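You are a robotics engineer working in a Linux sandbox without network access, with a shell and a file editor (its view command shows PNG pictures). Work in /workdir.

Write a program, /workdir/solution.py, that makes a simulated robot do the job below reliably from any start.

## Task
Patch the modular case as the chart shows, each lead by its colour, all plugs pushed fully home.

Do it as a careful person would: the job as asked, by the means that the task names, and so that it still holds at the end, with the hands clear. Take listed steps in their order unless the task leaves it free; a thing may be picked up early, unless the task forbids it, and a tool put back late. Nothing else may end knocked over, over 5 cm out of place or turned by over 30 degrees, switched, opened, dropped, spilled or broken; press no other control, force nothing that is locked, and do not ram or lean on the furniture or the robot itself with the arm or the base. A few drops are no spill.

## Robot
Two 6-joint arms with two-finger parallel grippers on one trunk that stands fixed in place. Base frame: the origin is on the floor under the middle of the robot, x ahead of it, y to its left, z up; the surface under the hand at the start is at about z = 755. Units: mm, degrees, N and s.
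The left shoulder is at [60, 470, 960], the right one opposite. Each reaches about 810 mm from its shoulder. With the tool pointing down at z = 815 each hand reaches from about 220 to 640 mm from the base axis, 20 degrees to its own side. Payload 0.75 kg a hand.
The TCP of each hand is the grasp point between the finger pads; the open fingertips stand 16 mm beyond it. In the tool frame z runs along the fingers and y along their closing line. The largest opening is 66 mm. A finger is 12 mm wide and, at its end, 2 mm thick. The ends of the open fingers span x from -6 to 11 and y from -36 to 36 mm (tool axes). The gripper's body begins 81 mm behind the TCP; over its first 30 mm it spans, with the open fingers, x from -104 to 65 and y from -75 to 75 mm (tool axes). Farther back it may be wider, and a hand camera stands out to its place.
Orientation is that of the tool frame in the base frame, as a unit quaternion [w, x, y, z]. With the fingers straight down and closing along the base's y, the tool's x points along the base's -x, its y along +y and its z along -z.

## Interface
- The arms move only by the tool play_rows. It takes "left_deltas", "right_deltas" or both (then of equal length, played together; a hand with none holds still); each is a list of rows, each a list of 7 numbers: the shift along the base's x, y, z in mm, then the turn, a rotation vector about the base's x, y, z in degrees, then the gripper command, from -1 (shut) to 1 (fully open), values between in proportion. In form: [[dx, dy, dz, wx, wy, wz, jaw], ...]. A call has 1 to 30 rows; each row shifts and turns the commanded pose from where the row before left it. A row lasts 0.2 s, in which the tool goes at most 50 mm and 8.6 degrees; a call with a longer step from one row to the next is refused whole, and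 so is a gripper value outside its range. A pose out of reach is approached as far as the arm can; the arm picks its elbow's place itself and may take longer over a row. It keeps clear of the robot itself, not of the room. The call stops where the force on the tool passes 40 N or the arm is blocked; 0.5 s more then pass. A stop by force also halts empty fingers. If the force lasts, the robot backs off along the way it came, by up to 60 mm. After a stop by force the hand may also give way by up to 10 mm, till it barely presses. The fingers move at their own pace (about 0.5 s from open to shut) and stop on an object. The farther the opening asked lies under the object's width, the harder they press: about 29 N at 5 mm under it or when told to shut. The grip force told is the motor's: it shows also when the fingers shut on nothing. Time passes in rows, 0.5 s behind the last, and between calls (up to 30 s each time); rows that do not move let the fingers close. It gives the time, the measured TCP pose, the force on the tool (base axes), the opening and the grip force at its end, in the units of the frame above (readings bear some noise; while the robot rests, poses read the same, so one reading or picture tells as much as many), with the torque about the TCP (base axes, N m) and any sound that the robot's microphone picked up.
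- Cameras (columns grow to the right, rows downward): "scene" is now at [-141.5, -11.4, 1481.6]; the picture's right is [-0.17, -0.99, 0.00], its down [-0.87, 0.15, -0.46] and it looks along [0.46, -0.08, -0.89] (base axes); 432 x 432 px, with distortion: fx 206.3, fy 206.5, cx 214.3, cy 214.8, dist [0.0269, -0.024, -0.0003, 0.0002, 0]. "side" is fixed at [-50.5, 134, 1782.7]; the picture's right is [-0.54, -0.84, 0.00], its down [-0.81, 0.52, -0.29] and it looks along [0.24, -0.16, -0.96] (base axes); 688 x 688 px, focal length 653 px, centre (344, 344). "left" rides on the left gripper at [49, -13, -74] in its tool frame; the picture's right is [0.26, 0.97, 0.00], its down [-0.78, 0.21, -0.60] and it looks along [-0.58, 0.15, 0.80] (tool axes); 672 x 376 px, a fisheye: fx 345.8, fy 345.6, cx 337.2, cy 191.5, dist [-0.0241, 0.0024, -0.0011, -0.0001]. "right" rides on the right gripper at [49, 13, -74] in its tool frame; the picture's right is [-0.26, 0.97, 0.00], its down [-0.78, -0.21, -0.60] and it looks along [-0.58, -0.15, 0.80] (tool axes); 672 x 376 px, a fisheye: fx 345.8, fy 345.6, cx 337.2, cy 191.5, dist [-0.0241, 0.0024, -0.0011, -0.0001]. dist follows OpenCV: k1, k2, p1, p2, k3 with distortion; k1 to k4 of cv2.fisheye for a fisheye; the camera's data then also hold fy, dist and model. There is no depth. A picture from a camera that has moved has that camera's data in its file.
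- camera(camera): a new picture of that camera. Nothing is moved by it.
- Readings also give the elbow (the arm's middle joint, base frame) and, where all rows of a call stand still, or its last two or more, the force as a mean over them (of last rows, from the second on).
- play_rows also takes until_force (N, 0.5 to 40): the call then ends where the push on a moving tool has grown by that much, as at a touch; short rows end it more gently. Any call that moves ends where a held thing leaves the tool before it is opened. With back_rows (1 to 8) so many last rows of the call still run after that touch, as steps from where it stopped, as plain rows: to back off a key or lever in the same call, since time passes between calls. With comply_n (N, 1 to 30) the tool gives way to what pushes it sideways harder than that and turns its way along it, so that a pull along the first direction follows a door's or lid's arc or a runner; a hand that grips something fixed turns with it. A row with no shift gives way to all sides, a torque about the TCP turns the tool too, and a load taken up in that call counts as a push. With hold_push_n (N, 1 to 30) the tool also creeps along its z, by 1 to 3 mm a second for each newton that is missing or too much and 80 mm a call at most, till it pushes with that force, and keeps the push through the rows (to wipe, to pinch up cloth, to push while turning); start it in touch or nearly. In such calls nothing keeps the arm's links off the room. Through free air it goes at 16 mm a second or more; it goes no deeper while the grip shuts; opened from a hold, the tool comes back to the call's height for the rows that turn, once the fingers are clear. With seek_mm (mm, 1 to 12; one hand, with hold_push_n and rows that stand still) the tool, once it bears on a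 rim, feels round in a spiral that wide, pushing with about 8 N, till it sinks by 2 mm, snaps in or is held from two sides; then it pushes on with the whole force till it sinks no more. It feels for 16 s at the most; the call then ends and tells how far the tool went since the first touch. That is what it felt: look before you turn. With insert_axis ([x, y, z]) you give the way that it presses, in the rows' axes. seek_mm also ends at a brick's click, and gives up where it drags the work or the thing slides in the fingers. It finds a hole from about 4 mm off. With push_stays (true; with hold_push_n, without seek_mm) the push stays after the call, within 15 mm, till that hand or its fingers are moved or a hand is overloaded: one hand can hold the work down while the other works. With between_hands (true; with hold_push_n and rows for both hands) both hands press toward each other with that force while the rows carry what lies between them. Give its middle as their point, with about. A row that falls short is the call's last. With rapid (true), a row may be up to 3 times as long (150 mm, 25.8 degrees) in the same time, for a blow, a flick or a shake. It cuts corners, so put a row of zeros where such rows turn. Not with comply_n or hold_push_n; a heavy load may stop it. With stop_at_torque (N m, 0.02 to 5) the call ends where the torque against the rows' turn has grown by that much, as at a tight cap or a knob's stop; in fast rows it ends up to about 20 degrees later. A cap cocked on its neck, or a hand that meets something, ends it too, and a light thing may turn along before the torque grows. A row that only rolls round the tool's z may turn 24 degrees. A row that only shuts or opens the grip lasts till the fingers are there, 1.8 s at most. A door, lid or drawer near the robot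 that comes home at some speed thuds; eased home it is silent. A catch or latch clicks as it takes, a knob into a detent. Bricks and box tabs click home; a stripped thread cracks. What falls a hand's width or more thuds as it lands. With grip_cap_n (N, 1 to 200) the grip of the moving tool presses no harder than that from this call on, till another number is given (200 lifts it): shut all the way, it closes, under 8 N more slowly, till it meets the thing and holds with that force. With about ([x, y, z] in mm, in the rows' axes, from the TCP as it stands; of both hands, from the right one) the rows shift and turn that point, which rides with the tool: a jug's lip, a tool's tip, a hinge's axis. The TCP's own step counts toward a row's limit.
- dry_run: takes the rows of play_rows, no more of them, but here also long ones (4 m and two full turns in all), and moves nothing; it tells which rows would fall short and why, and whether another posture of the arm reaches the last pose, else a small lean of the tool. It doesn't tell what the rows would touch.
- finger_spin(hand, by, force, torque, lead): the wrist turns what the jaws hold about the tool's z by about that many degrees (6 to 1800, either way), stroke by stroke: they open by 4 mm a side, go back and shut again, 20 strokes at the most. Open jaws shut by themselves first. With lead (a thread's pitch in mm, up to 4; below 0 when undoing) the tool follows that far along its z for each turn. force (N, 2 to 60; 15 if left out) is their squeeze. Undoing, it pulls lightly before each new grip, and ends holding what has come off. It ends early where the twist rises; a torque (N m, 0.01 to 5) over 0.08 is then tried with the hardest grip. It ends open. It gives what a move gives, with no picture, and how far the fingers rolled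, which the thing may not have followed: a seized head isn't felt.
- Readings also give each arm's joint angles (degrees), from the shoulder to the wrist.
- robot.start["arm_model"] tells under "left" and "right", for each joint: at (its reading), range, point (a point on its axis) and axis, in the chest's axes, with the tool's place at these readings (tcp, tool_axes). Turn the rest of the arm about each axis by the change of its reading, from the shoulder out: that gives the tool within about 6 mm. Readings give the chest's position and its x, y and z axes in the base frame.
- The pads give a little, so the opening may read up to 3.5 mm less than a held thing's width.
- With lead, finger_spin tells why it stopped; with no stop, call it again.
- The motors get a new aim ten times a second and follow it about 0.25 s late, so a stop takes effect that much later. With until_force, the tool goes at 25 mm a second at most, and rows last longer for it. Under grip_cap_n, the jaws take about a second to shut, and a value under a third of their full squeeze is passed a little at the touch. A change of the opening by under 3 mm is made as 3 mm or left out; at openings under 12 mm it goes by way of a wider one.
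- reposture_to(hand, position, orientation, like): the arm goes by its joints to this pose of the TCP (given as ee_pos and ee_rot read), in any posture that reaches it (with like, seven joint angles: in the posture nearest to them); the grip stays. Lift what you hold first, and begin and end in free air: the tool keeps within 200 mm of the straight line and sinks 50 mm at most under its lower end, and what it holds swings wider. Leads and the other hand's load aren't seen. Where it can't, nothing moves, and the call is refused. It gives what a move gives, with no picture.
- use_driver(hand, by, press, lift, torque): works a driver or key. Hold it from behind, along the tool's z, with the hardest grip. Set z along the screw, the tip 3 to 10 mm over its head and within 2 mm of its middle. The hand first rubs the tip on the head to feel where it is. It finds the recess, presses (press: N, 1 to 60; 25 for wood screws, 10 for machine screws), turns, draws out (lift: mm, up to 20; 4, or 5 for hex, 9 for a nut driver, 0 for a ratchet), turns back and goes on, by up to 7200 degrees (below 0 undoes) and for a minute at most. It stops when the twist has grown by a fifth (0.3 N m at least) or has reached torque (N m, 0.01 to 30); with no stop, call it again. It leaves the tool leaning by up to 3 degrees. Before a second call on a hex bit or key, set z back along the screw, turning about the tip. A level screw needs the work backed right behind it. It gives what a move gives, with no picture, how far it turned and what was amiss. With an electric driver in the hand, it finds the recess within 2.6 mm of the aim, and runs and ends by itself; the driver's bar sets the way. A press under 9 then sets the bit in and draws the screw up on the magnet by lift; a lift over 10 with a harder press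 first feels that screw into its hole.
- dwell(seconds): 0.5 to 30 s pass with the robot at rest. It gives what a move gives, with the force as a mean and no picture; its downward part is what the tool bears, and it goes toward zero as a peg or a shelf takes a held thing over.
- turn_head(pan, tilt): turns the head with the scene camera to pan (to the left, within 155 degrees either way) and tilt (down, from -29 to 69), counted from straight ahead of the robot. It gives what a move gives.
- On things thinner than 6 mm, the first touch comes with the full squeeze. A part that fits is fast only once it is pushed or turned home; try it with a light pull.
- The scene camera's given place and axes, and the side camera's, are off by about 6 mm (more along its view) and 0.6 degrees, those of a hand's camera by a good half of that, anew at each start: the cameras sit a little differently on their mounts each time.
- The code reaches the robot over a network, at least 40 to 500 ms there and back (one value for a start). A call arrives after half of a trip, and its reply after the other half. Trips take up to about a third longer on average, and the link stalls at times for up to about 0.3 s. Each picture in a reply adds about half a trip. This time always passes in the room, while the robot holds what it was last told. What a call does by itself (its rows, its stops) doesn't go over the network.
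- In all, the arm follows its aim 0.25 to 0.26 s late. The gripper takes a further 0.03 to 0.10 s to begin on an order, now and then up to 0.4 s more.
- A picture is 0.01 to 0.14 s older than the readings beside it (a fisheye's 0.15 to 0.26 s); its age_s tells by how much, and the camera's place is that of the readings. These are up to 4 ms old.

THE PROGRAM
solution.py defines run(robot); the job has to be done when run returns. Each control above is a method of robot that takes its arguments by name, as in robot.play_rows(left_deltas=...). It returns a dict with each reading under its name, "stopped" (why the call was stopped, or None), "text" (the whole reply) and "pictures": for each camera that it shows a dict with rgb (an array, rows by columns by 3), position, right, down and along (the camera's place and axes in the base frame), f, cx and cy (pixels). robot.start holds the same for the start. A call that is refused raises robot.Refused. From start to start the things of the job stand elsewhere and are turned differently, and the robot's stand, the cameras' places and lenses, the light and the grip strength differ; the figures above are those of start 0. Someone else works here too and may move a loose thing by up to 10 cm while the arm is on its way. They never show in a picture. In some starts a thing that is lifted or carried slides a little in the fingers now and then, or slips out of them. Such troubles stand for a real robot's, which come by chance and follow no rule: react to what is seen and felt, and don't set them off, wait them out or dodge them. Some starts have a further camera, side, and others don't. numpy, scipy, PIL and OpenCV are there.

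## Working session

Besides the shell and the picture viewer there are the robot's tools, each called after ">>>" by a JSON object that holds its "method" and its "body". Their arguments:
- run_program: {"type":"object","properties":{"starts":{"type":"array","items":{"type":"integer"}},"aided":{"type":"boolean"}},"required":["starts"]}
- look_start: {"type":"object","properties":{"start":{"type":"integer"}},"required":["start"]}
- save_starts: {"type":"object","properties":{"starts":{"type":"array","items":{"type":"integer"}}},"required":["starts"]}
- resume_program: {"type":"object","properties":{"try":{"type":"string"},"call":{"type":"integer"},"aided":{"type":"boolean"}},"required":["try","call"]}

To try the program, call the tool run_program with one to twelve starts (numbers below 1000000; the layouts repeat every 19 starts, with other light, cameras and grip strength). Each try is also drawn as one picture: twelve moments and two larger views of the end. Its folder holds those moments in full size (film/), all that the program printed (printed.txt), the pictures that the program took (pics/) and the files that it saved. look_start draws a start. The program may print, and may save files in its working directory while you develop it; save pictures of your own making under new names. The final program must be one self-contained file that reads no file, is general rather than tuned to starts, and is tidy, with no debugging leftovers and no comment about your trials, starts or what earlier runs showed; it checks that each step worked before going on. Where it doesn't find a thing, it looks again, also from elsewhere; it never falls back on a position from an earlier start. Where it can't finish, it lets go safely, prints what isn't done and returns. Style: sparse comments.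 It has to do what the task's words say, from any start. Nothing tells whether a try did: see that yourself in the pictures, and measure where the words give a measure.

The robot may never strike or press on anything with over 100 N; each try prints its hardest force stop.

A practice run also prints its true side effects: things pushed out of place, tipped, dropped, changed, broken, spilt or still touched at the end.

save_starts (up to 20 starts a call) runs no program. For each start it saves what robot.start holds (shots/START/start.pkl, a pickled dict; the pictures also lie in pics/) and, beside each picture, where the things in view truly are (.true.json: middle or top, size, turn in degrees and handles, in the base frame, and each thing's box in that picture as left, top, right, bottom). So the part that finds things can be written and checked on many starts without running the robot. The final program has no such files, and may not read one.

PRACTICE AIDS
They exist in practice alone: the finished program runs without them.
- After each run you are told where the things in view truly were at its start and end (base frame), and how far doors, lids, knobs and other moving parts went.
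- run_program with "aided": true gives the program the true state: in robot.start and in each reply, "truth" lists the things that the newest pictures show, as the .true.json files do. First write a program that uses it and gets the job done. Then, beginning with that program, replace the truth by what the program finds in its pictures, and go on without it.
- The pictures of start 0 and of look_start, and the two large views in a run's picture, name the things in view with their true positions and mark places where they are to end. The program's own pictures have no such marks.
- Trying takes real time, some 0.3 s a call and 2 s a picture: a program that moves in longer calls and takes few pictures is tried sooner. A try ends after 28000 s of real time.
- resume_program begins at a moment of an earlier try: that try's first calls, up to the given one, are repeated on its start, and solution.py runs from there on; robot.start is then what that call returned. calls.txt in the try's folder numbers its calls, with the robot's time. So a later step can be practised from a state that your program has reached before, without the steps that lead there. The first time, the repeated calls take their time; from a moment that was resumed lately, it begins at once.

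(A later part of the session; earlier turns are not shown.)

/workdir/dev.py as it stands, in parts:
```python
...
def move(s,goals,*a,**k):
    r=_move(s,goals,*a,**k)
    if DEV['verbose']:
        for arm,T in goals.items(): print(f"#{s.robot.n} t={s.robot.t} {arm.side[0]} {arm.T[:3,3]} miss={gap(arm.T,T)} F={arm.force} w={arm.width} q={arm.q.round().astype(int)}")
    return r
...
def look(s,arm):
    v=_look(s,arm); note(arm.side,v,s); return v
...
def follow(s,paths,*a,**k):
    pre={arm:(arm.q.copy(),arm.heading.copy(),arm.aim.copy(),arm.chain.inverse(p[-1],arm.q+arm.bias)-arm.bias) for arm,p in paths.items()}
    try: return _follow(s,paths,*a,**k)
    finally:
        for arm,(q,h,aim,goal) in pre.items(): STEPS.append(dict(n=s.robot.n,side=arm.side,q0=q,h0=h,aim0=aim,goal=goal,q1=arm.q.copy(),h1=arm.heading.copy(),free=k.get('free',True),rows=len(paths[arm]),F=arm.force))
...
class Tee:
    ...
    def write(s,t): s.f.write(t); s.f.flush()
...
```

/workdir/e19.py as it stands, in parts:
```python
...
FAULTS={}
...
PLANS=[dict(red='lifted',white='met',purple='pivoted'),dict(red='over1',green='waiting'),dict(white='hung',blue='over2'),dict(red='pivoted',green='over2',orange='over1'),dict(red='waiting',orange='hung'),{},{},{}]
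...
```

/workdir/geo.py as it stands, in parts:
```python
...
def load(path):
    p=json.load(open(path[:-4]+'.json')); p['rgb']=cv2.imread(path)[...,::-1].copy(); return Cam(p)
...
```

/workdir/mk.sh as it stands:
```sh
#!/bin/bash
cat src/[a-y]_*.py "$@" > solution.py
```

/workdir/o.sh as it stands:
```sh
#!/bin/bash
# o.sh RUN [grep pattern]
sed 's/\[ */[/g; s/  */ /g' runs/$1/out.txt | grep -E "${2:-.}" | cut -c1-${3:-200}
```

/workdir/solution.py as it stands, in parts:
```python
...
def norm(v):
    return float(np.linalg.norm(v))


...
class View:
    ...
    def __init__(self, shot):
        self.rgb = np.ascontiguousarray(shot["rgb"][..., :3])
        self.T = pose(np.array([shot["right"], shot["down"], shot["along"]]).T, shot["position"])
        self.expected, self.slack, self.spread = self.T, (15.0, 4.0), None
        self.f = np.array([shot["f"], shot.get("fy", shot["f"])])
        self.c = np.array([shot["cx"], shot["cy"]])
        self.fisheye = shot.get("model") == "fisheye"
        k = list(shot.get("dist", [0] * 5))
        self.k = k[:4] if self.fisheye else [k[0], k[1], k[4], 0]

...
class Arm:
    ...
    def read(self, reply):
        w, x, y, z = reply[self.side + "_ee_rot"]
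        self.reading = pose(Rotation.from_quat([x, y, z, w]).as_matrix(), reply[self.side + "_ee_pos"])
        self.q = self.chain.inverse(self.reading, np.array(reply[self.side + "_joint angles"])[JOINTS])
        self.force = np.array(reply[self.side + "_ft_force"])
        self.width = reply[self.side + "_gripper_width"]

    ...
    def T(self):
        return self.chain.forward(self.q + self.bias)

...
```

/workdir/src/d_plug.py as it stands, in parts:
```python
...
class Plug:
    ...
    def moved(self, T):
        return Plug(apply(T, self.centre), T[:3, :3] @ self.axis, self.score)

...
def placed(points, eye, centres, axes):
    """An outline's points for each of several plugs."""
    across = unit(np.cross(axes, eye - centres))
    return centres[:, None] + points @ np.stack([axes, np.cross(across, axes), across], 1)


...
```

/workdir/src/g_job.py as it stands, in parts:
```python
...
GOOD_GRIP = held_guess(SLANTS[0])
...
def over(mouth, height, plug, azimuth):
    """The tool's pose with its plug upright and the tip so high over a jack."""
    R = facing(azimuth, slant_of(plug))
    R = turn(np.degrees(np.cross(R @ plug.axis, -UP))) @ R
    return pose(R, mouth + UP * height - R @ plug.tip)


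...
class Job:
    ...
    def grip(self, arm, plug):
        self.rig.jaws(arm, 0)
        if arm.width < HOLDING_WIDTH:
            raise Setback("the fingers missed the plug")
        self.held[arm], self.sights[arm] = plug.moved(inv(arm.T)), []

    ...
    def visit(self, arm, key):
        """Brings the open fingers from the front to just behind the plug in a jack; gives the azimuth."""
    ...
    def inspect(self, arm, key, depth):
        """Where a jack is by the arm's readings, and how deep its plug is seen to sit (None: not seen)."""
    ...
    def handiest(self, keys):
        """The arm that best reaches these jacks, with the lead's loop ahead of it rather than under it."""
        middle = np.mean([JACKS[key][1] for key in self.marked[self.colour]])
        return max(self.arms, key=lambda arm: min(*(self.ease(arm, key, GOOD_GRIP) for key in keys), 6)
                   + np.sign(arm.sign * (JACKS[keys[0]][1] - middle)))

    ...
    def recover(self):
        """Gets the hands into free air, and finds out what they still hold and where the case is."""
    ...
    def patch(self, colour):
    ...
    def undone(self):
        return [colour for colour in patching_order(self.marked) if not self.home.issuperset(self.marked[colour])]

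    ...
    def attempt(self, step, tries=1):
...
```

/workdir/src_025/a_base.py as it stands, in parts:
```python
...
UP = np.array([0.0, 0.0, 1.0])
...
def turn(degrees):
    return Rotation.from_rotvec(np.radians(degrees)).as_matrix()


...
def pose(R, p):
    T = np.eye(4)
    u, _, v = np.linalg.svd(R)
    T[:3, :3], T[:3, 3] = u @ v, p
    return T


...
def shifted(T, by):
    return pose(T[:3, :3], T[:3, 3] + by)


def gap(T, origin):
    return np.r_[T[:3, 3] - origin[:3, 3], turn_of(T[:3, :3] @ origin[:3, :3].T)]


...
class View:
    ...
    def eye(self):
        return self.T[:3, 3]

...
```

```bash
cd /workdir && cat > mkplan.py <<'E'
# mkplan.py '{start:(faults,leads)}' -> e20.py
import sys,glob,json
P=eval(sys.argv[1]); K={}
for s in P:
    f=(sorted(glob.glob(f'runs/*_start{s}/pics/000_left.json'))+glob.glob(f'shots/{s}/pics/*left.json'))[0]; K[tuple(json.load(open(f))['position'])]=P[s]
src=open('e19.py').read(); src=src[:src.index('PLANS=')]
src+=f'''PLANS={K}
def main(j):
    p=j.rig.robot.start['pictures']['left']['position']; k=min(PLANS,key=lambda k:norm(np.subtract(k,p))); faults,leads=PLANS[k]
    j.attempt(j.prepare,3); FAULTS.update(faults); print('PLAN',FAULTS,j.panel.T[:3,3]); DEV['limit']=1500
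    if leads:
        for c in leads.split(): j.patch(c)
    else:
        for step in (j.patch_all,j.review,j.patch_all): j.attempt(step)
    print('UNDONE',j.undone())
'''
open('e20.py','w').write(src); print(K)
E
python3 mkplan.py "{1012:({},'red white'),1016:({'green':'over2'},'red white green'),1003:({'blue':'met'},'purple blue'),28:(dict(white='met',purple='pivoted',green='over1'),'white purple green'),21:(dict(red='over1',green='waiting',white='lifted'),'red white green'),24:(dict(white='hung',blue='over2',orange='met'),'white blue orange'),22:(dict(red='hung',green='over2',orange='over1'),'green orange red'),29:(dict(red='waiting',orange='pivoted',blue='over1'),'red blue orange')}" && ./mk.sh dev.py e20.py && python3 -c "import ast;ast.parse(open('solution.py').read())"; sed -n '/def await_hanging/,/# Plugging in/p' src/g_job.py
```

```text
{(367.6, 298.8, 1106.7): ({}, 'red white'), (219.0, 100.5, 1142.2): ({'green': 'over2'}, 'red white green'), (297.6, 222.1, 1116.2): ({'blue': 'met'}, 'purple blue'), (214.5, 111.0, 1149.5): ({'white': 'met', 'purple': 'pivoted', 'green': 'over1'}, 'white purple green'), (384.6, 329.2, 1095.4): ({'red': 'over1', 'green': 'waiting', 'white': 'lifted'}, 'red white green'), (284.3, 240.2, 1105.9): ({'white': 'hung', 'blue': 'over2', 'orange': 'met'}, 'white blue orange'), (270.6, 142.4, 1149.1): ({'red': 'hung', 'green': 'over2', 'orange': 'over1'}, 'green orange red'), (332.5, 159.6, 1060.0): ({'red': 'waiting', 'orange': 'pivoted', 'blue': 'over1'}, 'red blue orange')}
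    def await_hanging(self, taker, centre):
        plug = None
        for _ in range(10):
            view = self.rig.look(taker)
            before, plug = plug, hanging_plug(view, self.colour, centre, 70)
            self.note("hanging", taker, self.colour, plug, plug.centre - centre)
            if before and min(plug.score, before.score) > FOUND:
                sway = plug.centre - before.centre
                if norm(np.cross(sway, unit(plug.centre - view.eye))) < 1.3 and norm(sway) < 9:
                    return plug
            self.rig.act("dwell", seconds=0.9)
        return None

    def way_to(self, taker, plug, side):
        """The tool's axes for taking a hanging plug, and the side to set it off to; None if the hand has no room."""
        slant, kink, azimuth = self.slant_for(taker) + 2, angle(plug.axis, -UP), -taker.sign * 80
        if kink < 12:
            return facing(azimuth, slant, 9 * side), side
        bend = turn(unit(np.cross(-UP, plug.axis)) * kink)
        cord = plug.centre - 45 * plug.axis + np.outer(range(0, 200, 5), UP)

        def room(R, side):
            T = taking(plug, R, side)
            gaps = np.linalg.norm(hand_points(taker, T, FULL_OPENING)[:, None] - cord, axis=2)
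            merits = [self.site.merit(taker, taking(plug, R, side, back), FULL_OPENING) for back in (0, 67)]
            return min(gaps.min() - 8, *merits, 10)

        ways = [(bend @ facing(azimuth + off, slant, 9 * side), side) for off in range(-60, 61, 15) for side in (0, -1, 1)]
        ways = [(room(R, side) - 3 * abs(side) - angle(R[:, 1], facing(azimuth)[:, 1]) / 25, R, side) for R, side in ways]
        merit, R, side = max(ways, key=lambda way: way[0])
        return (R, side) if merit > -2 else None

    def offer(self, holder, taker):
        """Turns the hanging lead until the free hand has a way to its plug; gives the plug and that way."""
        for azimuth in (None, 35, 130):
            if azimuth:
                self.rig.move({holder: self.station(holder, azimuth)}, speed=10, spin=3, eased=True)
            centre = holder.T[:3, 3] - 55 * unit(holder.T[:3, 0] * [1, 1, 0]) - 255 * UP
            plug = self.await_hanging(taker, centre)
            way = plug and self.way_to(taker, plug, int(np.copysign(1, (centre - plug.centre)[0] * taker.sign)))
            self.note("way", way and (turn_of(way[0] @ facing(-taker.sign * 80, 27).T), way[1]))
            if way:
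                return plug, way
        raise Setback("the hanging plug was not seen at rest where the hand can take it")

    def take_hanging(self, taker):
        rig, holder, colour = self.rig, self.rig.other(taker), self.colour
        plug, way = self.offer(holder, taker)

        def refit(sights, *spread):
            return fit_plug(sights, plug, hanging_spread(plug, sights[-1].view.eye, *spread), first=6000, size=200, seeds=3)

        sights = []
        for back, aside in ((67, 42), (43, -5)):
            rig.move({taker: taking(plug, *way, back, aside)}, speed=15)
            sights.append(Sight(rig.look(taker), colour))
            plug = refit(sights, 4, 8, 3, 4)
            plug = best_of([plug, refit(sights[-1:], 3, 4, 2, 3)])
            self.note("near", taker, colour, plug)
        if plug.score < FOUND:
            raise Setback("the hanging plug was lost from sight")
        rig.move({taker: taking(plug, *way, 24, 7)}, speed=10)
        for _ in range(3):
            rig.settle(taker, taking(plug, *way), within=1.5, speed=6)
            plug = refit([Sight(rig.look(taker), colour)], 4, 4, 3, 3)
            miss = gap(taking(plug, *way), taker.T)[:3] @ taker.T[:3, :3]
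            self.note("there", taker, colour, plug, plug.moved(inv(taker.T)).centre, miss)
            if plug.score < FOUND or norm(miss * [1, 0.3, 1]) < 3.5:
                break
        self.grip(taker, plug)
        self.meet()
        self.measure(taker, 4, 8)
        self.measure(holder)

    # Plugging in
```

>>> {"method": "run_program", "body": {"starts": [1012,1016,1003,28,21,24,22,29], "aided": true}}

```text
start 1012: the program ran to its end; ended at 440 s after 327 calls; force stops 0; side effects: none; picture: runs/026_start1012/film.png
truly, at the start (base frame, mm): red modular lead middle [387.0, 366.0, 758.0]; red modular plug middle [368.0, 260.0, 762.0], turned 53.0 degrees; red modular plug middle [404.0, 260.0, 762.0], turned 171.0 degrees; white modular lead middle [343.0, -363.0, 758.0]; white modular plug middle [358.0, -256.0, 762.0], turned -3.0 degrees; white modular plug middle [392.0, -267.0, 762.0], turned -1.0 degrees; green modular lead middle [460.0, 347.0, 758.0]; green modular plug middle [442.0, 240.0, 762.0], turned 11.0 degrees; green modular plug middle [478.0, 240.0, 762.0], turned 167.0 degrees; blue modular lead middle [452.0, -339.0, 758.0]; blue modular plug middle [436.0, -233.0, 762.0], turned 161.0 degrees; blue modular plug middle [472.0, -234.0, 762.0], turned 21.0 degrees; orange modular lead middle [534.0, 365.0, 758.0]; orange modular plug middle [516.0, 259.0, 762.0], turned 12.0 degrees; orange modular plug middle [552.0, 258.0, 762.0], turned 173.0 degrees; purple modular lead middle [534.0, -367.0, 758.0]
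truly, at the end (base frame, mm): red modular lead middle [479.0, 87.0, 882.0]; red modular plug middle [429.0, 140.0, 813.0], turned 130.0 degrees; red modular plug middle [429.0, 60.0, 813.0], turned -174.0 degrees; white modular lead middle [442.0, 79.0, 878.0]; white modular plug middle [429.0, 20.0, 812.0], turned 58.0 degrees; white modular plug middle [387.0, 60.0, 812.0], turned -5.0 degrees; green modular lead middle [460.0, 347.0, 758.0]; green modular plug middle [442.0, 240.0, 762.0], turned 42.0 degrees; green modular plug middle [478.0, 240.0, 762.0], turned 167.0 degrees; blue modular lead middle [452.0, -339.0, 758.0]; blue modular plug middle [436.0, -233.0, 762.0], turned 17.0 degrees; blue modular plug middle [472.0, -234.0, 762.0], turned 71.0 degrees; orange modular lead middle [534.0, 365.0, 758.0]; orange modular plug middle [516.0, 259.0, 762.0], turned 12.0 degrees; orange modular plug middle [552.0, 258.0, 762.0], turned 173.0 degrees; purple modular lead middle [534.0, -367.0, 758.0]
ok sim 439.9 wall 1301

start 1016: the program ran to its end; ended at 1092 s after 821 calls; force stops 2, the hardest at 40 N; side effects: none; picture: runs/026_start1016/film.png
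truly, at the start (base frame, mm): red modular lead middle [291.0, 331.0, 758.0]; red modular plug middle [258.0, 229.0, 762.0], turned 45.0 degrees; red modular plug middle [293.0, 223.0, 762.0], turned 163.0 degrees; white modular lead middle [287.0, -377.0, 758.0]; white modular plug middle [258.0, -273.0, 762.0], turned 152.0 degrees; white modular plug middle [294.0, -270.0, 762.0], turned 45.0 degrees; green modular lead middle [363.0, 306.0, 758.0]; green modular plug middle [344.0, 200.0, 762.0], turned 12.0 degrees; green modular plug middle [380.0, 199.0, 762.0], turned 166.0 degrees; blue modular lead middle [353.0, -422.0, 758.0]; blue modular plug middle [340.0, -315.0, 762.0], turned 162.0 degrees; blue modular plug middle [376.0, -317.0, 762.0], turned 52.0 degrees; orange modular lead middle [434.0, 315.0, 758.0]; orange modular plug middle [416.0, 209.0, 762.0], turned 12.0 degrees; orange modular plug middle [452.0, 208.0, 762.0], turned 173.0 degrees; purple modular lead middle [434.0, -417.0, 758.0]
truly, at the end (base frame, mm): red modular lead middle [319.0, 69.0, 910.0]; red modular plug middle [305.0, 30.0, 813.0], turned -73.0 degrees; red modular plug middle [301.0, 110.0, 813.0], turned 139.0 degrees; white modular lead middle [311.0, 30.0, 906.0]; white modular plug middle [307.0, -10.0, 812.0], turned 26.0 degrees; white modular plug middle [263.0, 28.0, 812.0], turned -4.0 degrees; green modular lead middle [270.0, 304.0, 774.0]; green modular plug middle [312.0, 253.0, 762.0], turned -29.0 degrees; green modular plug middle [339.0, 330.0, 762.0], turned 57.0 degrees; blue modular lead middle [353.0, -422.0, 758.0]; blue modular plug middle [341.0, -316.0, 762.0], turned 21.0 degrees; blue modular plug middle [376.0, -317.0, 762.0],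 turned 74.0 degrees; orange modular lead middle [434.0, 315.0, 758.0]; orange modular plug middle [416.0, 209.0, 762.0], turned 12.0 degrees; orange modular plug middle [452.0, 208.0, 762.0], turned 173.0 degrees; purple modular lead middle [434.0, -417.0, 758.0]
ok sim 1091.8 wall 3235

start 1003: the program ran to its end; ended at 430 s after 354 calls; force stops 0; side effects: none; picture: runs/026_start1003/film.png
truly, at the start (base frame, mm): red modular lead middle [338.0, 352.0, 758.0]; red modular plug middle [311.0, 248.0, 762.0], turned 118.0 degrees; red modular plug middle [347.0, 245.0, 762.0], turned 167.0 degrees; white modular lead middle [313.0, -390.0, 758.0]; white modular plug middle [306.0, -282.0, 762.0], turned 150.0 degrees; white modular plug middle [342.0, -286.0, 762.0], turned 21.0 degrees; green modular lead middle [396.0, 386.0, 758.0]; green modular plug middle [389.0, 278.0, 762.0], turned 18.0 degrees; green modular plug middle [424.0, 282.0, 762.0], turned 172.0 degrees; blue modular lead middle [412.0, -368.0, 758.0]; blue modular plug middle [390.0, -263.0, 762.0], turned 164.0 degrees; blue modular plug middle [426.0, -261.0, 762.0], turned 23.0 degrees; orange modular lead middle [484.0, 365.0, 758.0]; orange modular plug middle [466.0, 259.0, 762.0], turned 12.0 degrees; orange modular plug middle [502.0, 258.0, 762.0], turned 173.0 degrees; purple modular lead middle [484.0, -367.0, 758.0]
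truly, at the end (base frame, mm): red modular lead middle [338.0, 352.0, 758.0]; red modular plug middle [311.0, 248.0, 762.0], turned 118.0 degrees; red modular plug middle [347.0, 245.0, 762.0], turned 167.0 degrees; white modular lead middle [313.0, -390.0, 758.0]; white modular plug middle [306.0, -282.0, 762.0], turned 150.0 degrees; white modular plug middle [342.0, -286.0, 762.0], turned 21.0 degrees; green modular lead middle [396.0, 386.0, 758.0]; green modular plug middle [389.0, 278.0, 762.0], turned 18.0 degrees; green modular plug middle [424.0, 282.0, 762.0], turned 172.0 degrees; blue modular lead middle [386.0, -86.0, 862.0]; blue modular plug middle [359.0, -142.0, 812.0], turned 19.0 degrees; blue modular plug middle [317.0, -62.0, 813.0], turned -22.0 degrees; orange modular lead middle [484.0, 365.0, 758.0]; orange modular plug middle [466.0, 259.0, 762.0], turned 12.0 degrees; orange modular plug middle [502.0, 258.0, 762.0], turned 173.0 degrees; purple modular lead middle [351.0, -1.0, 889.0]
ok sim 430.3 wall 1317

start 28: the program ran to its end; ended at 1469 s after 1039 calls; force stops 1, the hardest at 40 N; side effects: tape blank was pushed out of place; tape demo was pushed out of place; picture: runs/026_start28/film.png
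truly, at the start (base frame, mm): red modular lead middle [291.0, 331.0, 758.0]; red modular plug middle [258.0, 229.0, 762.0], turned 45.0 degrees; red modular plug middle [293.0, 223.0, 762.0], turned 163.0 degrees; white modular lead middle [287.0, -377.0, 758.0]; white modular plug middle [258.0, -273.0, 762.0], turned 152.0 degrees; white modular plug middle [294.0, -270.0, 762.0], turned 45.0 degrees; green modular lead middle [363.0, 306.0, 758.0]; green modular plug middle [344.0, 200.0, 762.0], turned 12.0 degrees; green modular plug middle [380.0, 199.0, 762.0], turned 166.0 degrees; blue modular lead middle [353.0, -422.0, 758.0]; blue modular plug middle [340.0, -315.0, 762.0], turned 162.0 degrees; blue modular plug middle [376.0, -317.0, 762.0], turned 52.0 degrees; orange modular lead middle [434.0, 315.0, 758.0]; orange modular plug middle [416.0, 209.0, 762.0], turned 12.0 degrees; orange modular plug middle [452.0, 208.0, 762.0], turned 173.0 degrees; purple modular lead middle [434.0, -417.0, 758.0]
truly, at the end (base frame, mm): red modular lead middle [291.0, 331.0, 758.0]; red modular plug middle [258.0, 229.0, 762.0], turned 23.0 degrees; red modular plug middle [291.0, 224.0, 762.0], turned 160.0 degrees; white modular lead middle [267.0, -38.0, 836.0]; white modular plug middle [268.0, 17.0, 812.0], turned -120.0 degrees; white modular plug middle [312.0, -21.0, 812.0], turned 96.0 degrees; green modular lead middle [263.0, -376.0, 765.0]; green modular plug middle [372.0, -294.0, 763.0], turned -149.0 degrees; green modular plug middle [352.0, -453.0, 764.0], turned -90.0 degrees; blue modular lead middle [340.0, -431.0, 758.0]; blue modular plug middle [334.0, -320.0, 762.0], turned -2.0 degrees; blue modular plug middle [376.0, -333.0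, 762.0], turned 170.0 degrees; orange modular lead middle [430.0, 320.0, 758.0]; orange modular plug middle [416.0, 209.0, 762.0], turned 44.0 degrees; orange modular plug middle [480.0, 222.0, 762.0], turned 130.0 degrees; purple modular lead middle [295.0, 264.0, 797.0]
ok sim 1468.3 wall 5141

start 21: the program ran to its end; ended at 855 s after 701 calls; force stops 2, the hardest at 40 N; side effects: none; picture: runs/026_start21/film.png
truly, at the start (base frame, mm): red modular lead middle [344.0, 386.0, 758.0]; red modular plug middle [321.0, 281.0, 762.0], turned 50.0 degrees; red modular plug middle [357.0, 279.0, 762.0], turned 169.0 degrees; white modular lead middle [332.0, -373.0, 758.0]; white modular plug middle [303.0, -269.0, 762.0], turned 162.0 degrees; white modular plug middle [339.0, -266.0, 762.0], turned 33.0 degrees; green modular lead middle [411.0, 369.0, 758.0]; green modular plug middle [391.0, 262.0, 762.0], turned 11.0 degrees; green modular plug middle [427.0, 262.0, 762.0], turned 165.0 degrees; blue modular lead middle [410.0, -376.0, 758.0]; blue modular plug middle [377.0, -274.0, 762.0], turned 170.0 degrees; blue modular plug middle [412.0, -268.0, 762.0], turned 30.0 degrees; orange modular lead middle [484.0, 365.0, 758.0]; orange modular plug middle [466.0, 259.0, 762.0], turned 12.0 degrees; orange modular plug middle [502.0, 258.0, 762.0], turned 173.0 degrees; purple modular lead middle [484.0, -367.0, 758.0]
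truly, at the end (base frame, mm): red modular lead middle [422.0, 106.0, 847.0]; red modular plug middle [371.0, 145.0, 812.0], turned 144.0 degrees; red modular plug middle [373.0, 65.0, 812.0], turned -178.0 degrees; white modular lead middle [394.0, 82.0, 860.0]; white modular plug middle [374.0, 25.0, 812.0], turned 43.0 degrees; white modular plug middle [331.0, 64.0, 812.0], turned 15.0 degrees; green modular lead middle [390.0, 47.0, 869.0]; green modular plug middle [329.0, 144.0, 813.0], turned 151.0 degrees; green modular plug middle [376.0, -55.0, 812.0], turned -165.0 degrees; blue modular lead middle [410.0, -376.0, 758.0]; blue modular plug middle [377.0, -274.0, 762.0], turned 151.0 degrees; blue modular plug middle [412.0, -268.0, 762.0], turned 30.0 degrees; orange modular lead middle [484.0, 365.0, 758.0]; orange modular plug middle [466.0, 259.0, 762.0], turned 12.0 degrees; orange modular plug middle [502.0, 258.0, 762.0], turned 173.0 degrees; purple modular lead middle [484.0, -367.0, 758.0]
ok sim 854.5 wall 2479

start 24: the program ran to its end; ended at 1060 s after 702 calls; force stops 7, the hardest at 40 N; side effects: none; picture: runs/026_start24/film.png
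truly, at the start (base frame, mm): red modular lead middle [387.0, 366.0, 758.0]; red modular plug middle [368.0, 260.0, 762.0], turned 53.0 degrees; red modular plug middle [404.0, 260.0, 762.0], turned 171.0 degrees; white modular lead middle [343.0, -363.0, 758.0]; white modular plug middle [358.0, -256.0, 762.0], turned -3.0 degrees; white modular plug middle [392.0, -267.0, 762.0], turned -1.0 degrees; green modular lead middle [460.0, 347.0, 758.0]; green modular plug middle [442.0, 240.0, 762.0], turned 11.0 degrees; green modular plug middle [478.0, 240.0, 762.0], turned 167.0 degrees; blue modular lead middle [452.0, -339.0, 758.0]; blue modular plug middle [436.0, -233.0, 762.0], turned 161.0 degrees; blue modular plug middle [472.0, -234.0, 762.0], turned 21.0 degrees; orange modular lead middle [534.0, 365.0, 758.0]; orange modular plug middle [516.0, 259.0, 762.0], turned 12.0 degrees; orange modular plug middle [552.0, 258.0, 762.0], turned 173.0 degrees; purple modular lead middle [534.0, -367.0, 758.0]
truly, at the end (base frame, mm): red modular lead middle [387.0, 366.0, 758.0]; red modular plug middle [368.0, 260.0, 762.0], turned 53.0 degrees; red modular plug middle [404.0, 260.0, 762.0], turned 171.0 degrees; white modular lead middle [347.0, -6.0, 829.0]; white modular plug middle [359.0, 29.0, 812.0], turned -68.0 degrees; white modular plug middle [392.0, -19.0, 813.0], turned 39.0 degrees; green modular lead middle [460.0, 347.0, 758.0]; green modular plug middle [442.0, 240.0, 762.0], turned 14.0 degrees; green modular plug middle [478.0, 240.0, 762.0], turned 25.0 degrees; blue modular lead middle [316.0, -129.0, 780.0]; blue modular plug middle [362.0, -176.0, 815.0], turned 50.0 degrees; blue modular plug middle [305.0, -123.0, 621.0],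 turned 37.0 degrees; orange modular lead middle [317.0, -80.0, 842.0]; orange modular plug middle [321.0, -167.0, 812.0], turned -41.0 degrees; orange modular plug middle [351.0, -10.0, 812.0], turned -163.0 degrees; purple modular lead middle [534.0, -367.0, 758.0]
ok sim 1059.5 wall 3404

start 22: the program ran to its end; ended at 1060 s after 741 calls; force stops 3, the hardest at 40 N; side effects: none; picture: runs/026_start22/film.png
truly, at the start (base frame, mm): red modular lead middle [330.0, 329.0, 758.0]; red modular plug middle [314.0, 222.0, 762.0], turned 54.0 degrees; red modular plug middle [350.0, 223.0, 762.0], turned 173.0 degrees; white modular lead middle [318.0, -441.0, 758.0]; white modular plug middle [317.0, -334.0, 762.0], turned 147.0 degrees; white modular plug middle [352.0, -339.0, 762.0], turned 18.0 degrees; green modular lead middle [422.0, 334.0, 758.0]; green modular plug middle [395.0, 229.0, 762.0], turned 8.0 degrees; green modular plug middle [431.0, 226.0, 762.0], turned 161.0 degrees; blue modular lead middle [401.0, -437.0, 758.0]; blue modular plug middle [390.0, -330.0, 762.0], turned 159.0 degrees; blue modular plug middle [426.0, -333.0, 762.0], turned 19.0 degrees; orange modular lead middle [484.0, 315.0, 758.0]; orange modular plug middle [466.0, 209.0, 762.0], turned 12.0 degrees; orange modular plug middle [502.0, 208.0, 762.0], turned 173.0 degrees; purple modular lead middle [484.0, -417.0, 758.0]
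truly, at the end (base frame, mm): red modular lead middle [409.0, 62.0, 848.0]; red modular plug middle [356.0, 107.0, 812.0], turned 131.0 degrees; red modular plug middle [361.0, 27.0, 813.0], turned -160.0 degrees; white modular lead middle [318.0, -441.0, 758.0]; white modular plug middle [317.0, -334.0, 762.0], turned 147.0 degrees; white modular plug middle [352.0, -339.0, 762.0], turned 18.0 degrees; green modular lead middle [391.0, 94.0, 814.0]; green modular plug middle [388.0, 207.0, 762.0], turned 50.0 degrees; green modular plug middle [314.0, 105.0, 816.0], turned 108.0 degrees; blue modular lead middle [401.0, -437.0, 758.0]; blue modular plug middle [390.0, -330.0, 762.0], turned 159.0 degrees; blue modular plug middle [426.0, -333.0, 762.0], turned 19.0 degrees; orange modular lead middle [370.0, -87.0, 853.0]; orange modular plug middle [322.0, -15.0, 813.0], turned 171.0 degrees; orange modular plug middle [331.0, -175.0, 812.0], turned -129.0 degrees; purple modular lead middle [484.0, -417.0, 758.0]
ok sim 1059.9 wall 2730

start 29: the program ran to its end; ended at 880 s after 647 calls; force stops 5, the hardest at 40 N; side effects: mod red b on the floor; picture: runs/026_start29/film.png
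truly, at the start (base frame, mm): red modular lead middle [452.0, 293.0, 758.0]; red modular plug middle [412.0, 193.0, 762.0], turned 32.0 degrees; red modular plug middle [447.0, 185.0, 762.0], turned 160.0 degrees; white modular lead middle [434.0, -397.0, 758.0]; white modular plug middle [410.0, -292.0, 762.0], turned 127.0 degrees; white modular plug middle [446.0, -291.0, 762.0], turned 8.0 degrees; green modular lead middle [508.0, 315.0, 758.0]; green modular plug middle [488.0, 209.0, 762.0], turned 11.0 degrees; green modular plug middle [524.0, 208.0, 762.0], turned 165.0 degrees; blue modular lead middle [505.0, -437.0, 758.0]; blue modular plug middle [487.0, -335.0, 762.0], turned 7.0 degrees; blue modular plug middle [524.0, -327.0, 762.0], turned 161.0 degrees; orange modular lead middle [584.0, 315.0, 758.0]; orange modular plug middle [566.0, 209.0, 762.0], turned 12.0 degrees; orange modular plug middle [602.0, 208.0, 762.0], turned 173.0 degrees; purple modular lead middle [584.0, -417.0, 758.0]
truly, at the end (base frame, mm): red modular lead middle [270.0, 142.0, 24.0]; red modular plug middle [174.0, 94.0, 53.0], turned 155.0 degrees; red modular plug middle [248.0, 55.0, 38.0], turned -80.0 degrees; white modular lead middle [434.0, -397.0, 758.0]; white modular plug middle [410.0, -292.0, 762.0], turned 127.0 degrees; white modular plug middle [446.0, -291.0, 762.0], turned 9.0 degrees; green modular lead middle [508.0, 316.0, 758.0]; green modular plug middle [488.0, 209.0, 762.0], turned 36.0 degrees; green modular plug middle [521.0, 210.0, 762.0], turned 15.0 degrees; blue modular lead middle [463.0, -139.0, 905.0]; blue modular plug middle [424.0, -121.0, 812.0], turned -116.0 degrees; blue modular plug middle [473.0, -198.0, 812.0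], turned 44.0 degrees; orange modular lead middle [431.0, -127.0, 902.0]; orange modular plug middle [418.0, -41.0, 813.0], turned -21.0 degrees; orange modular plug middle [431.0, -201.0, 813.0], turned 136.0 degrees; purple modular lead middle [584.0, -417.0, 758.0]
ok sim 879.4 wall 2754
```

```bash
cd /workdir; cat > sum.sh <<'E'
#!/bin/bash
# sum.sh RUN : setbacks and faults
for d in runs/$1_start*; do r=${d#runs/}; echo "== $r"; ./o.sh $r "FAULT|lead:|UNDONE|>>.*(stopped|pop)|Error|way None" 400 | sed -E "s/\['(heard: pop', ')?stopped in row [0-9]+ \((\w+) hand\): the (force|arm).*/STOP \2 \3/; s/ lead: the robot stopped.*/ (stop)/; s/^#([0-9]+) t=[0-9]+ p[0-9]+ way None/noway/" | cut -c1-70 | uniq -c | sed 's/^ *1 //; s/^ *//' | paste -sd'|'; done
E
chmod +x sum.sh; ./sum.sh 026
```

```text
== 026_start1003
#246 FAULT met blue right|blue lead: the held thing left the tool|UNDONE ['red', 'white', 'green', 'orange']
== 026_start1012
UNDONE ['green', 'purple', 'blue', 'orange']
== 026_start1016
#393 FAULT over2 green right|green lead: the held thing left the tool|>>#422 STOP left force|green (stop)|>>#423 STOP left force|green (stop)|3 noway|green lead: the hanging plug was not seen at rest where the hand can t|3 noway|green lead: the hanging plug was not seen at rest where the hand can t|3 noway|green lead: the hanging plug was not seen at rest where the hand can t|3 noway|green lead: the hanging plug was not seen at rest where the hand can t|3 noway|green lead: the hanging plug was not seen at rest where the hand can t|UNDONE ['green', 'purple', 'blue', 'orange']
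== 026_start21
#116 FAULT over1 red left|red lead: the held thing left the tool|red lead: the hanging plug was lost from sight|>>#269 STOP right force|#306 FAULT lifted white right|white lead: the held thing left the tool|#541 FAULT waiting green right|green lead: the held thing left the tool|>>#572 STOP left arm|green (stop)|>>#573 STOP left force|green (stop)|>>#574 ['heard: pop']|UNDONE ['purple', 'blue', 'orange']
== 026_start22
#151 FAULT over2 green right|green lead: the held thing left the tool|>>#180 STOP left arm|green (stop)|>>#181 STOP left force|green (stop)|>>#182 STOP left force|green (stop)|>>#183 STOP left force|green (stop)|>>#184 ['stopped in row 6 (left hand): the held thing left the tool; |green (stop)|>>#272 ['heard: thud, thud, thud', 'stopped in row 12 (right hand): t|green (stop)|green lead: the lead was not found where a hand can take it|#409 FAULT over1 orange left|orange lead: the held thing left the tool|#550 FAULT hung red left|red lead: the held thing left the tool|UNDONE ['white', 'green', 'purple', 'blue']
== 026_start24
#88 FAULT hung white right|white lead: the held thing left the tool|white lead: a plug sat badly in the fingers|#433 FAULT over2 blue left|blue lead: the held thing left the tool|>>#462 STOP right arm|blue (stop)|>>#464 STOP right force|blue (stop)|>>#466 STOP right force|blue (stop)|>>#468 STOP right force|blue (stop)|>>#470 STOP right force|blue (stop)|>>#472 STOP right force|blue (stop)|>>#474 STOP right force|blue (stop)|>>#478 STOP right force|orange lead: a plug sat badly in the fingers|#585 FAULT met orange left|orange lead: the held thing left the tool|UNDONE ['red', 'green', 'purple', 'blue']
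== 026_start28
#114 FAULT met white right|white lead: the held thing left the tool|#252 FAULT pivoted purple right|purple lead: the held thing left the tool|>>#288 ['stopped in row 12 (right hand): the held thing left the tool|purple (stop)|purple lead: the plug is not seen in the fingers|purple lead: a plug sat badly in the fingers|purple lead: the panel is not seen where it was|purple lead: a plug sat badly in the fingers|purple lead: the pin did not go into its jack|purple lead: a plug sat badly in the fingers|>>#564 STOP right force|green (stop)|>>#565 ['stopped in row 5 (left hand): the held thing left the tool; |green (stop)|3 noway|green lead: the hanging plug was not seen at rest where the hand can t|3 noway|green lead: the hanging plug was not seen at rest where the hand can t|3 noway|green lead: the hanging plug was not seen at rest where the hand can t|3 noway|green lead: the hanging plug was not seen at rest where the hand can t|3 noway|green lead: the hanging plug was not seen at rest where the hand can t|3 noway|green lead: the hanging plug was not seen at rest where the hand can t|UNDONE ['red', 'green', 'purple', 'blue', 'orange']
== 026_start29
#157 FAULT waiting red right|red lead: the held thing left the tool|>>#185 STOP left arm|red (stop)|>>#186 STOP left arm|red (stop)|>>#223 STOP right force|red (stop)|>>#224 ['stopped in row 4 (left hand): the held thing left the tool; |red (stop)|>>#256 STOP left force|red (stop)|>>#257 ['stopped in row 5 (right hand): the held thing left the tool;|red (stop)|>>#289 STOP right force|red (stop)|>>#290 STOP right force|>>#291 STOP right force|#361 FAULT over1 blue left|blue lead: the held thing left the tool|#507 FAULT pivoted orange left|orange lead: the held thing left the tool|UNDONE ['red', 'white', 'green', 'purple']
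```

```bash
cd /workdir && for r in 1016 21 22 24 29; do echo == $r; ./o.sh 026_start$r "." 170 | awk '/FAULT (over2|waiting)/{n=19} n>0{print;n--}' | grep -v "panel\|case\|state"; done
```

```text
== 1016
#393 FAULT over2 green right
green lead: the held thing left the tool
#409 t=524 p86 standing [0.62 c=[270.7 93.6 820.4] ax=[-0.05, 0.02, -1.0]] | T z=812 err=[6.2 -3.2 -1.6] tilt 2.9/1 dir 2.9 [-1.3 0.5 -31.8]
#414 t=531 p86 pull 6 [0.5 -0.9 -0.4] [6. -10.2 -22. ]
#415 t=532 p86 pull 9 [0.6 -0.8 -0.3] [7.2 -13.4 -22.4]
#416 t=533 p86 pull 12 [-0.2 -1. 0.7] [3.2 -6.1 -25.3]
#417 t=534 p86 pull 15 [0.4 -0.8 2.2] [1.9 -4.8 -27.4]
#418 t=535 p86 pull 18 [0.3 -0.8 2.7] [3.5 -10.3 -31. ]
#419 t=536 p86 pull 21 [0.3 -1.2 2.8] [1.8 -8.6 -33.3]
#420 t=537 p86 pull 24 [0.5 -1.2 3.1] [2.4 -7.5 -36.8]
#421 t=538 p86 pull 27 [1.9 -1.1 3.8] [1.4 -6.9 -39.1]
 >>#422 ['stopped in row 2 (left hand): the force on the tool passed its limit at 40 N (the readings are from after the stop); the commanded pose is now the measured one'
green lead: the robot stopped in row 2 (left hand): the force on the tool passed its limit at 40 N (the readings are from after the stop)
 >>#423 ['heard: pop', 'stopped in row 8 (left hand): the force on the tool passed its limit at 40 N (the readings are from after the stop); the commanded pose is now the
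green lead: the robot stopped in row 8 (left hand): the force on the tool passed its limit at 40 N (the readings are from after the stop)
== 21
#541 FAULT waiting green right
 >>#542 ['heard: thud']
green lead: the held thing left the tool
#558 t=695 p117 standing [0.58 c=[336.5 139.9 820.3] ax=[-0.06, -0.0, -1.0]] | T z=813 err=[-1.1 -0.1 -2.6] tilt 3.6/1 dir 3.6 [-2.2 0.2 -31. ]
#563 t=701 p117 pull 6 [0.7 -0.4 0. ] [7.3 -11.7 -17.3]
#564 t=702 p117 pull 9 [0.5 0.3 0. ] [7.2 -8. -25.1]
#565 t=703 p117 pull 12 [-0.1 -0.3 0.4] [4.1 -1.7 -25.7]
#566 t=704 p117 pull 15 [0.9 -0.3 1.2] [2.6 -5.9 -24.3]
#567 t=705 p117 pull 18 [1.1 -0.4 1.6] [0.8 -2.7 -27.8]
#568 t=706 p117 pull 21 [3.3 -0. 2.9] [1.3 -0.7 -32.3]
#569 t=707 p117 pull 24 [3.8 0. 3.1] [2. -1.1 -33.6]
#570 t=708 p117 pull 27 [5.3 -0.1 3.9] [3.5 1.5 -35.8]
#571 t=709 p117 pull 30 [6.1 -0.2 4.6] [2.2 1.1 -37.5]
 >>#572 ['stopped in row 2 (left hand): the arm was blocked; the commanded pose is now the measured one']
green lead: the robot stopped in row 2 (left hand): the arm was blocked
== 22
#151 FAULT over2 green right
green lead: the held thing left the tool
#167 t=219 p37 standing [0.58 c=[336.6 89.4 820.7] ax=[-0.03, 0.02, -1.0]] | T z=812 err=[-0.7 -0.4 -1.3] tilt 2.0/0 dir 2.0 [-1.4 0.6 -31.2]
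#172 t=225 p37 pull 6 [-0.4 -0.6 0.5] [-0.7 3.8 -21.8]
#173 t=226 p37 pull 9 [-0.3 -0.5 0.6] [7.1 -11.6 -18.7]
#174 t=227 p37 pull 12 [-0.2 -0.5 0.6] [3.9 -9.9 -21.8]
#175 t=228 p37 pull 15 [0.4 -0.1 0.9] [2.9 -5.2 -26.3]
#176 t=229 p37 pull 18 [0.6 -0.4 1. ] [3.8 -9.8 -27.2]
#177 t=230 p37 pull 21 [1.4 -0.4 1.1] [4.6 -8.9 -29.9]
#178 t=231 p37 pull 24 [2.8 -0.4 2.5] [5.4 -7.1 -34.3]
#179 t=232 p37 pull 27 [3.6 -0.7 3.2] [3.1 -1. -37. ]
 >>#180 ['stopped in row 2 (left hand): the arm was blocked; the commanded pose is now the measured one']
green lead: the robot stopped in row 2 (left hand): the arm was blocked
 >>#181 ['stopped in row 6 (left hand): the force on the tool passed its limit at 40 N (the readings are from after the stop); the commanded pose is now the measured one'
green lead: the robot stopped in row 6 (left hand): the force on the tool passed its limit at 40 N (the readings are from after the stop)
== 24
#433 FAULT over2 blue left
 >>#434 ['heard: thud']
blue lead: the held thing left the tool
#449 t=686 p92 standing [0.62 c=[431.2 -144.4 821.4] ax=[-0.02, -0.02, -1.0]] | T z=812 err=[2. -4.6 -0.6] tilt 1.9/0 dir 1.9 [-1.4 -1. -30.8]
#454 t=694 p92 pull 6 [-0.4 0.8 0.4] [0.1 1.3 -20.2]
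#455 t=695 p92 pull 9 [-0.3 0.8 0.4] [7.1 5.9 -18.8]
#456 t=696 p92 pull 12 [-0.7 0.8 0.6] [4.4 4.6 -22.6]
#457 t=697 p92 pull 15 [-0.5 0.9 0.7] [6.1 5.3 -24.1]
#458 t=698 p92 pull 18 [0.2 0.8 0.7] [5.9 4.4 -27.4]
#459 t=699 p92 pull 21 [1.1 1.1 1.5] [3.8 3.1 -29.4]
#460 t=700 p92 pull 24 [1.8 1.6 2.7] [5.4 3.3 -33.4]
#461 t=702 p92 pull 27 [4.1 2.7 5.3] [7.3 4.1 -35.3]
 >>#462 ['stopped in row 2 (right hand): the arm was blocked; the commanded pose is now the measured one']
blue lead: the robot stopped in row 2 (right hand): the arm was blocked
 >>#464 ['stopped in row 7 (right hand): the force on the tool passed its limit at 40 N (the readings are from after the stop); the commanded pose is now the measured one
== 29
#157 FAULT waiting red right
red lead: the held thing left the tool
#174 t=237 p38 standing [0.62 c=[459.5 82.2 819.6] ax=[-0.03, 0.03, -1.0]] | T z=812 err=[1.2 2.5 -2.4] tilt 2.5/0 dir 2.5 [-0.9 0.9 -31.7]
#179 t=244 p38 pull 6 [0.5 -0.4 0.5] [1.9 -2.5 -19. ]
#180 t=245 p38 pull 9 [0.4 -0.5 1. ] [10.7 -10.4 -16.7]
#181 t=246 p38 pull 12 [0.5 -0.4 1.1] [7.9 -7.4 -19.2]
#182 t=247 p38 pull 15 [0.5 -0.4 1.1] [6.3 -5.3 -23.8]
#183 t=248 p38 pull 18 [1.1 -0.8 2.7] [-0.1 0.7 -26. ]
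#184 t=249 p38 pull 21 [1.5 -0.9 2.9] [2.3 -1.7 -28.7]
 >>#185 ['stopped in row 2 (left hand): the arm was blocked; the commanded pose is now the measured one']
red lead: the robot stopped in row 2 (left hand): the arm was blocked
 >>#186 ['heard: pop', 'stopped in row 9 (left hand): the arm was blocked; the commanded pose is now the measured one']
red lead: the robot stopped in row 9 (left hand): the arm was blocked
```

```bash
cd /workdir && for r in 1016 21 22 24 29; do ./o.sh 026_start$r "state|push|FAULT" 120 | awk '/FAULT (over2|waiting)/{f=1} !f{a[n++]=$0} f&&/state/{for(i=n-9;i<n;i++)print a[i]; print; exit}' | cut -c1-90; ls runs/026_start$r/ck_* | sed 's/.*ck_//;s/.pkl//' | sort -n | paste -sd' '; done; cat e18.py | head -30
```

```text
#367 t=471 p82 push 23 8 [1.1 -0.2 -20.6] [-2.7 7.7 18.1] 
#368 t=472 p82 push 24 11 [1.6 -0.6 -21.1] [-2.3 3.5 22.2] 
#378 t=484 p83 push 18 8 [1.3 -1.4 -15.7] [3.5 -2.8 20.4] 
#379 t=484 p83 push 19 11 [1.1 -0.9 -16.5] [3.8 -1.2 21.4] 
#380 t=486 p83 push 19 14 [1.1 -0.8 -18.8] [4.1 -3.5 25.5] 
#381 t=487 p83 push 22 14 [1.1 -0.7 -19.1] [0.4 2.9 23.9] 
#382 t=488 p83 push 22 17 [1.3 0. -22. ] [5.4 -4.6 26.5] 
#383 t=489 p83 push 25 17 [1. -0.6 -24.4] [6.7 -5.2 28. ] heard: snap
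#390 t=498 p84 state green ['r'] [(0, 0)]
#395 t=504 p84 state green ['r'] [(0, 0)]
59 75 113 147 179 195 228 259 295 311 343 390 395 422 423 501 578 655 732
#519 t=646 p113 push 21 5 [1.5 -0.5 -20.1] [-1.2 2. 17.6] 
#520 t=647 p113 push 23 8 [1.4 -0.8 -20.6] [-0.3 0.6 22.6] 
#521 t=648 p113 push 24 11 [1.3 -1. -21. ] [0. 5.8 21.9] 
#530 t=659 p114 push 21 8 [2.7 -2. -17.9] [-1.1 0.1 24.7] 
#531 t=660 p114 push 21 11 [0.8 -0.8 -19.6] [2.2 -2.7 18.9] 
#532 t=661 p114 push 23 14 [0.5 -0.6 -22.6] [-1.9 2.1 19.8] 
#533 t=662 p114 push 26 14 [0.4 -0.9 -25.3] [3. -5.6 22.1] 
#534 t=663 p114 push 28 14 [0.4 -0.7 -27.1] [-3. 3.3 21.7] heard: snap
#541 t=672 p115 state green ['r'] [(0, 0)]
#543 t=675 p115 state green ['r'] [(0, 0)]
65 81 114 118 142 179 227 290 306 308 341 373 415 447 463 500 541 543 572 573 609 653
#132 t=173 p33 push 7 2 [-0.2 1. -9.3] [-0.2 -1.5 2.9] 
#133 t=174 p33 push 12 2 [-0.5 1.8 -11.3] [-2.9 5.8 8.4] 
#136 t=177 p34 push 13 5 [-0. 1.1 -16.3] [-5.1 6. 4.9] 
#137 t=178 p34 push 19 5 [0.3 0.7 -18. ] [-7.7 8.2 14.4] 
#138 t=179 p34 push 21 8 [0.4 0.3 -19.3] [2.9 -2. 20.5] 
#139 t=180 p34 push 22 11 [0.1 0.6 -23. ] [4. -3.6 20.9] 
#140 t=181 p34 push 26 11 [-0. 0.7 -26.8] [5.3 -5.1 19.5] 
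#141 t=182 p34 push 30 11 [0. 0.9 -29.9] [4.4 -3.8 20.8] heard: snap
#148 t=193 p35 state green ['r'] [(0, 0)]
#153 t=200 p35 state green ['r'] [(0, 0)]
65 81 114 148 153 180 181 182 183 184 270 272 356 372 407 411 443 478 524 540 552 612 647 693
#407 t=626 p88 push 20 5 [0.1 -0.2 -17.8] [-3.4 -2.6 11.1] 
#408 t=628 p88 push 21 8 [0.5 0.3 -19.4] [2.8 -1.5 16. ] 
#409 t=629 p88 push 22 11 [0.3 0.6 -20.3] [1.3 -0.8 19.9] 
#419 t=642 p89 push 22 8 [0.8 0.5 -19.2] [3.4 -0.5 20.1] 
#420 t=643 p89 push 22 11 [1. 0.6 -19.6] [3. 0.9 21.2] 
#421 t=644 p89 push 23 14 [-0.1 -0.5 -24. ] [5.1 3.3 21.7] 
#422 t=645 p89 push 27 14 [-0. -0.8 -25.5] [4.9 1.9 24.3] 
#423 t=646 p89 push 28 17 [0.1 -0.7 -29.5] [-1.5 -1.6 27.2] heard: snap
#430 t=657 p90 state blue ['l'] [(1, 7)]
#435 t=664 p90 state blue ['l'] [(1, 7)]
62 78 90 152 204 209 246 288 337 353 388 430 435 462 464 466 468 470 472 480 496 540 545 585 587 625 656
#132 t=182 p33 push 14 5 [0. 0. -13.] [-5.5 3.3 7.7] 
#135 t=185 p34 push 16 5 [0.2 -0.3 -15. ] [5.3 -4.7 10. ] 
#136 t=186 p34 push 18 8 [0.4 0.1 -16.5] [1.5 -1.5 13.1] 
#137 t=187 p34 push 19 11 [0.3 -0.2 -18.7] [3.6 -3.6 17.4] 
#138 t=188 p34 push 22 11 [0.3 -0.3 -18.7] [-1.5 0.3 18.3] 
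#148 t=199 p35 push 19 8 [0.8 -0.5 -20.4] [0.2 -1.4 13.7] 
#149 t=200 p35 push 23 8 [0.2 -0.4 -24.7] [4.7 -3.5 14.8] 
#150 t=201 p35 push 28 8 [0.4 -0.4 -28.7] [5.1 -4.1 14.9] heard: snap
#157 t=211 p36 state red ['r'] [(1, 0)]
#159 t=215 p36 state red ['r'] [(1, 0)]
65 81 113 157 159 185 186 223 224 256 257 293 310 360 363 407 430 461 485 501 509 538 570 600
import re
def lowest(j,arm,R,xy,top=1000,bottom=740):
    A=pose(R,[*xy,top]); B=pose(R,[*xy,bottom]); now=arm.chain.forward(arm.aim)
    rows=[np.r_[gap(A,now),-0.2].tolist(),np.r_[gap(B,A),-0.2].tolist()]
    t=j.rig.robot._r.dry_run(**{arm.side+'_deltas':rows})['text']
    return t
def low(j,arm,R,xy):
    t=lowest(j,arm,R,xy)
    m=re.search(r'row 2: ([^;]*); short by ([\d.]+)',t)
    if 'row 1:' in t: return '  x '
    return ' ok ' if not m else f"{740+float(m[2]):.0f}"+('b' if 'body' in m[1] else 'j')
def main(j):
    a=j.rig.right; j.withdraw(*j.arms)
    print(lowest(j,a,facing(-90,-25),(237,-389)))
    print(lowest(j,a,facing(0,0),(337,-289)))
    for az,tilt in ((-90,-25),(-90,-10),(-90,10),(-90,25),(90,25),(90,0),(90,-25),(0,0),(0,25),(0,-25)):
        for y in (-450,-389,-300,-200):
            print('R',az,tilt,y,*[low(j,a,facing(az,tilt),(x,y)) for x in (100,140,180,200,220,240,260,280)])
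    for az in (20,40,55,70,90,110):
        print('I',az,*[low(j,a,facing(az,25),(x,-130)) for x in (100,140,180,200,220,240,260,280,300)])
```

```bash
cd /workdir && cat > e21.py <<'E'
RESUME=['/workdir/runs/026_start29/ck_159.pkl','/workdir/runs/026_start22/ck_153.pkl']
def main(j):
    rig=j.rig; DEV['colour']=j.colour
    j.recover(); key=j.placed()[0]; arm=j.handiest([key]); az=j.visit(arm,key)
    mouth,depth=j.inspect(arm,key,30); T=over(mouth,-depth,GOOD_GRIP,az); print(arm.side,az)
    for back in (10,3,0): rig.move({arm:shifted(T,-T[:3,2]*back)},speed=8)
    j.grip(arm,GOOD_GRIP.moved(T)); T=arm.T
    def show(w):
        rig.look(arm); print(w,gap(arm.T,T),arm.force,rig.reply.get(arm.side+'_moment'),arm.width,[(t['centre'],t['tilt']) for t in DEV['truth'] if t['name']==j.colour+' modular plug'],rig.heard)
    show('gripped')
    for pull in (6,10,14,18,22):
        for tw in (10,-10,0):
            risen=arm.T[2,3]-T[2,3]
            if risen>16: break
            Tt=pose(turn(UP*tw),mouth)@pose(np.eye(3),-mouth)@T
            route=arm.route(shifted(Tt,UP*(risen+1)))
            rig.follow({arm:[route(s) for s in (0.33,0.67,1)]},free=False,push=-pull)
            show(f'pull {pull} tw {tw}')
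E
./mk.sh dev.py e21.py
```

```text
(no output)
```

>>> {"method": "resume_program", "body": {"try": "026_start29", "call": 159, "aided": true}}

```text
start 29: the program ran to its end; ended at 272 s after 54 calls; force stops 0; side effects: mod red b is still touched; picture: runs/027_start29/film.png
truly, at the start (base frame, mm): red modular lead middle [452.0, 293.0, 758.0]; red modular plug middle [412.0, 193.0, 762.0], turned 32.0 degrees; red modular plug middle [447.0, 185.0, 762.0], turned 160.0 degrees; white modular lead middle [434.0, -397.0, 758.0]; white modular plug middle [410.0, -292.0, 762.0], turned 127.0 degrees; white modular plug middle [446.0, -291.0, 762.0], turned 8.0 degrees; green modular lead middle [508.0, 315.0, 758.0]; green modular plug middle [488.0, 209.0, 762.0], turned 11.0 degrees; green modular plug middle [524.0, 208.0, 762.0], turned 165.0 degrees; blue modular lead middle [505.0, -437.0, 758.0]; blue modular plug middle [487.0, -335.0, 762.0], turned 7.0 degrees; blue modular plug middle [524.0, -327.0, 762.0], turned 161.0 degrees; orange modular lead middle [584.0, 315.0, 758.0]; orange modular plug middle [566.0, 209.0, 762.0], turned 12.0 degrees; orange modular plug middle [602.0, 208.0, 762.0], turned 173.0 degrees; purple modular lead middle [584.0, -417.0, 758.0]
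truly, at the end (base frame, mm): red modular lead middle [400.0, 52.0, 783.0]; red modular plug middle [372.0, 46.0, 618.0], turned -85.0 degrees; red modular plug middle [463.0, 79.0, 830.0], turned 127.0 degrees; white modular lead middle [434.0, -397.0, 758.0]; white modular plug middle [410.0, -292.0, 762.0], turned 127.0 degrees; white modular plug middle [446.0, -291.0, 762.0], turned 8.0 degrees; green modular lead middle [508.0, 315.0, 758.0]; green modular plug middle [488.0, 209.0, 762.0], turned 11.0 degrees; green modular plug middle [524.0, 208.0, 762.0], turned 165.0 degrees; blue modular lead middle [505.0, -437.0, 758.0]; blue modular plug middle [487.0, -335.0, 762.0], turned 7.0 degrees; blue modular plug middle [524.0, -327.0, 762.0], turned 161.0 degrees; orange modular lead middle [584.0, 315.0, 758.0]; orange modular plug middle [566.0, 209.0, 762.0], turned 12.0 degrees; orange modular plug middle [602.0, 208.0, 762.0], turned 173.0 degrees; purple modular lead middle [584.0, -417.0, 758.0]
ok sim 272.1 wall 133
```

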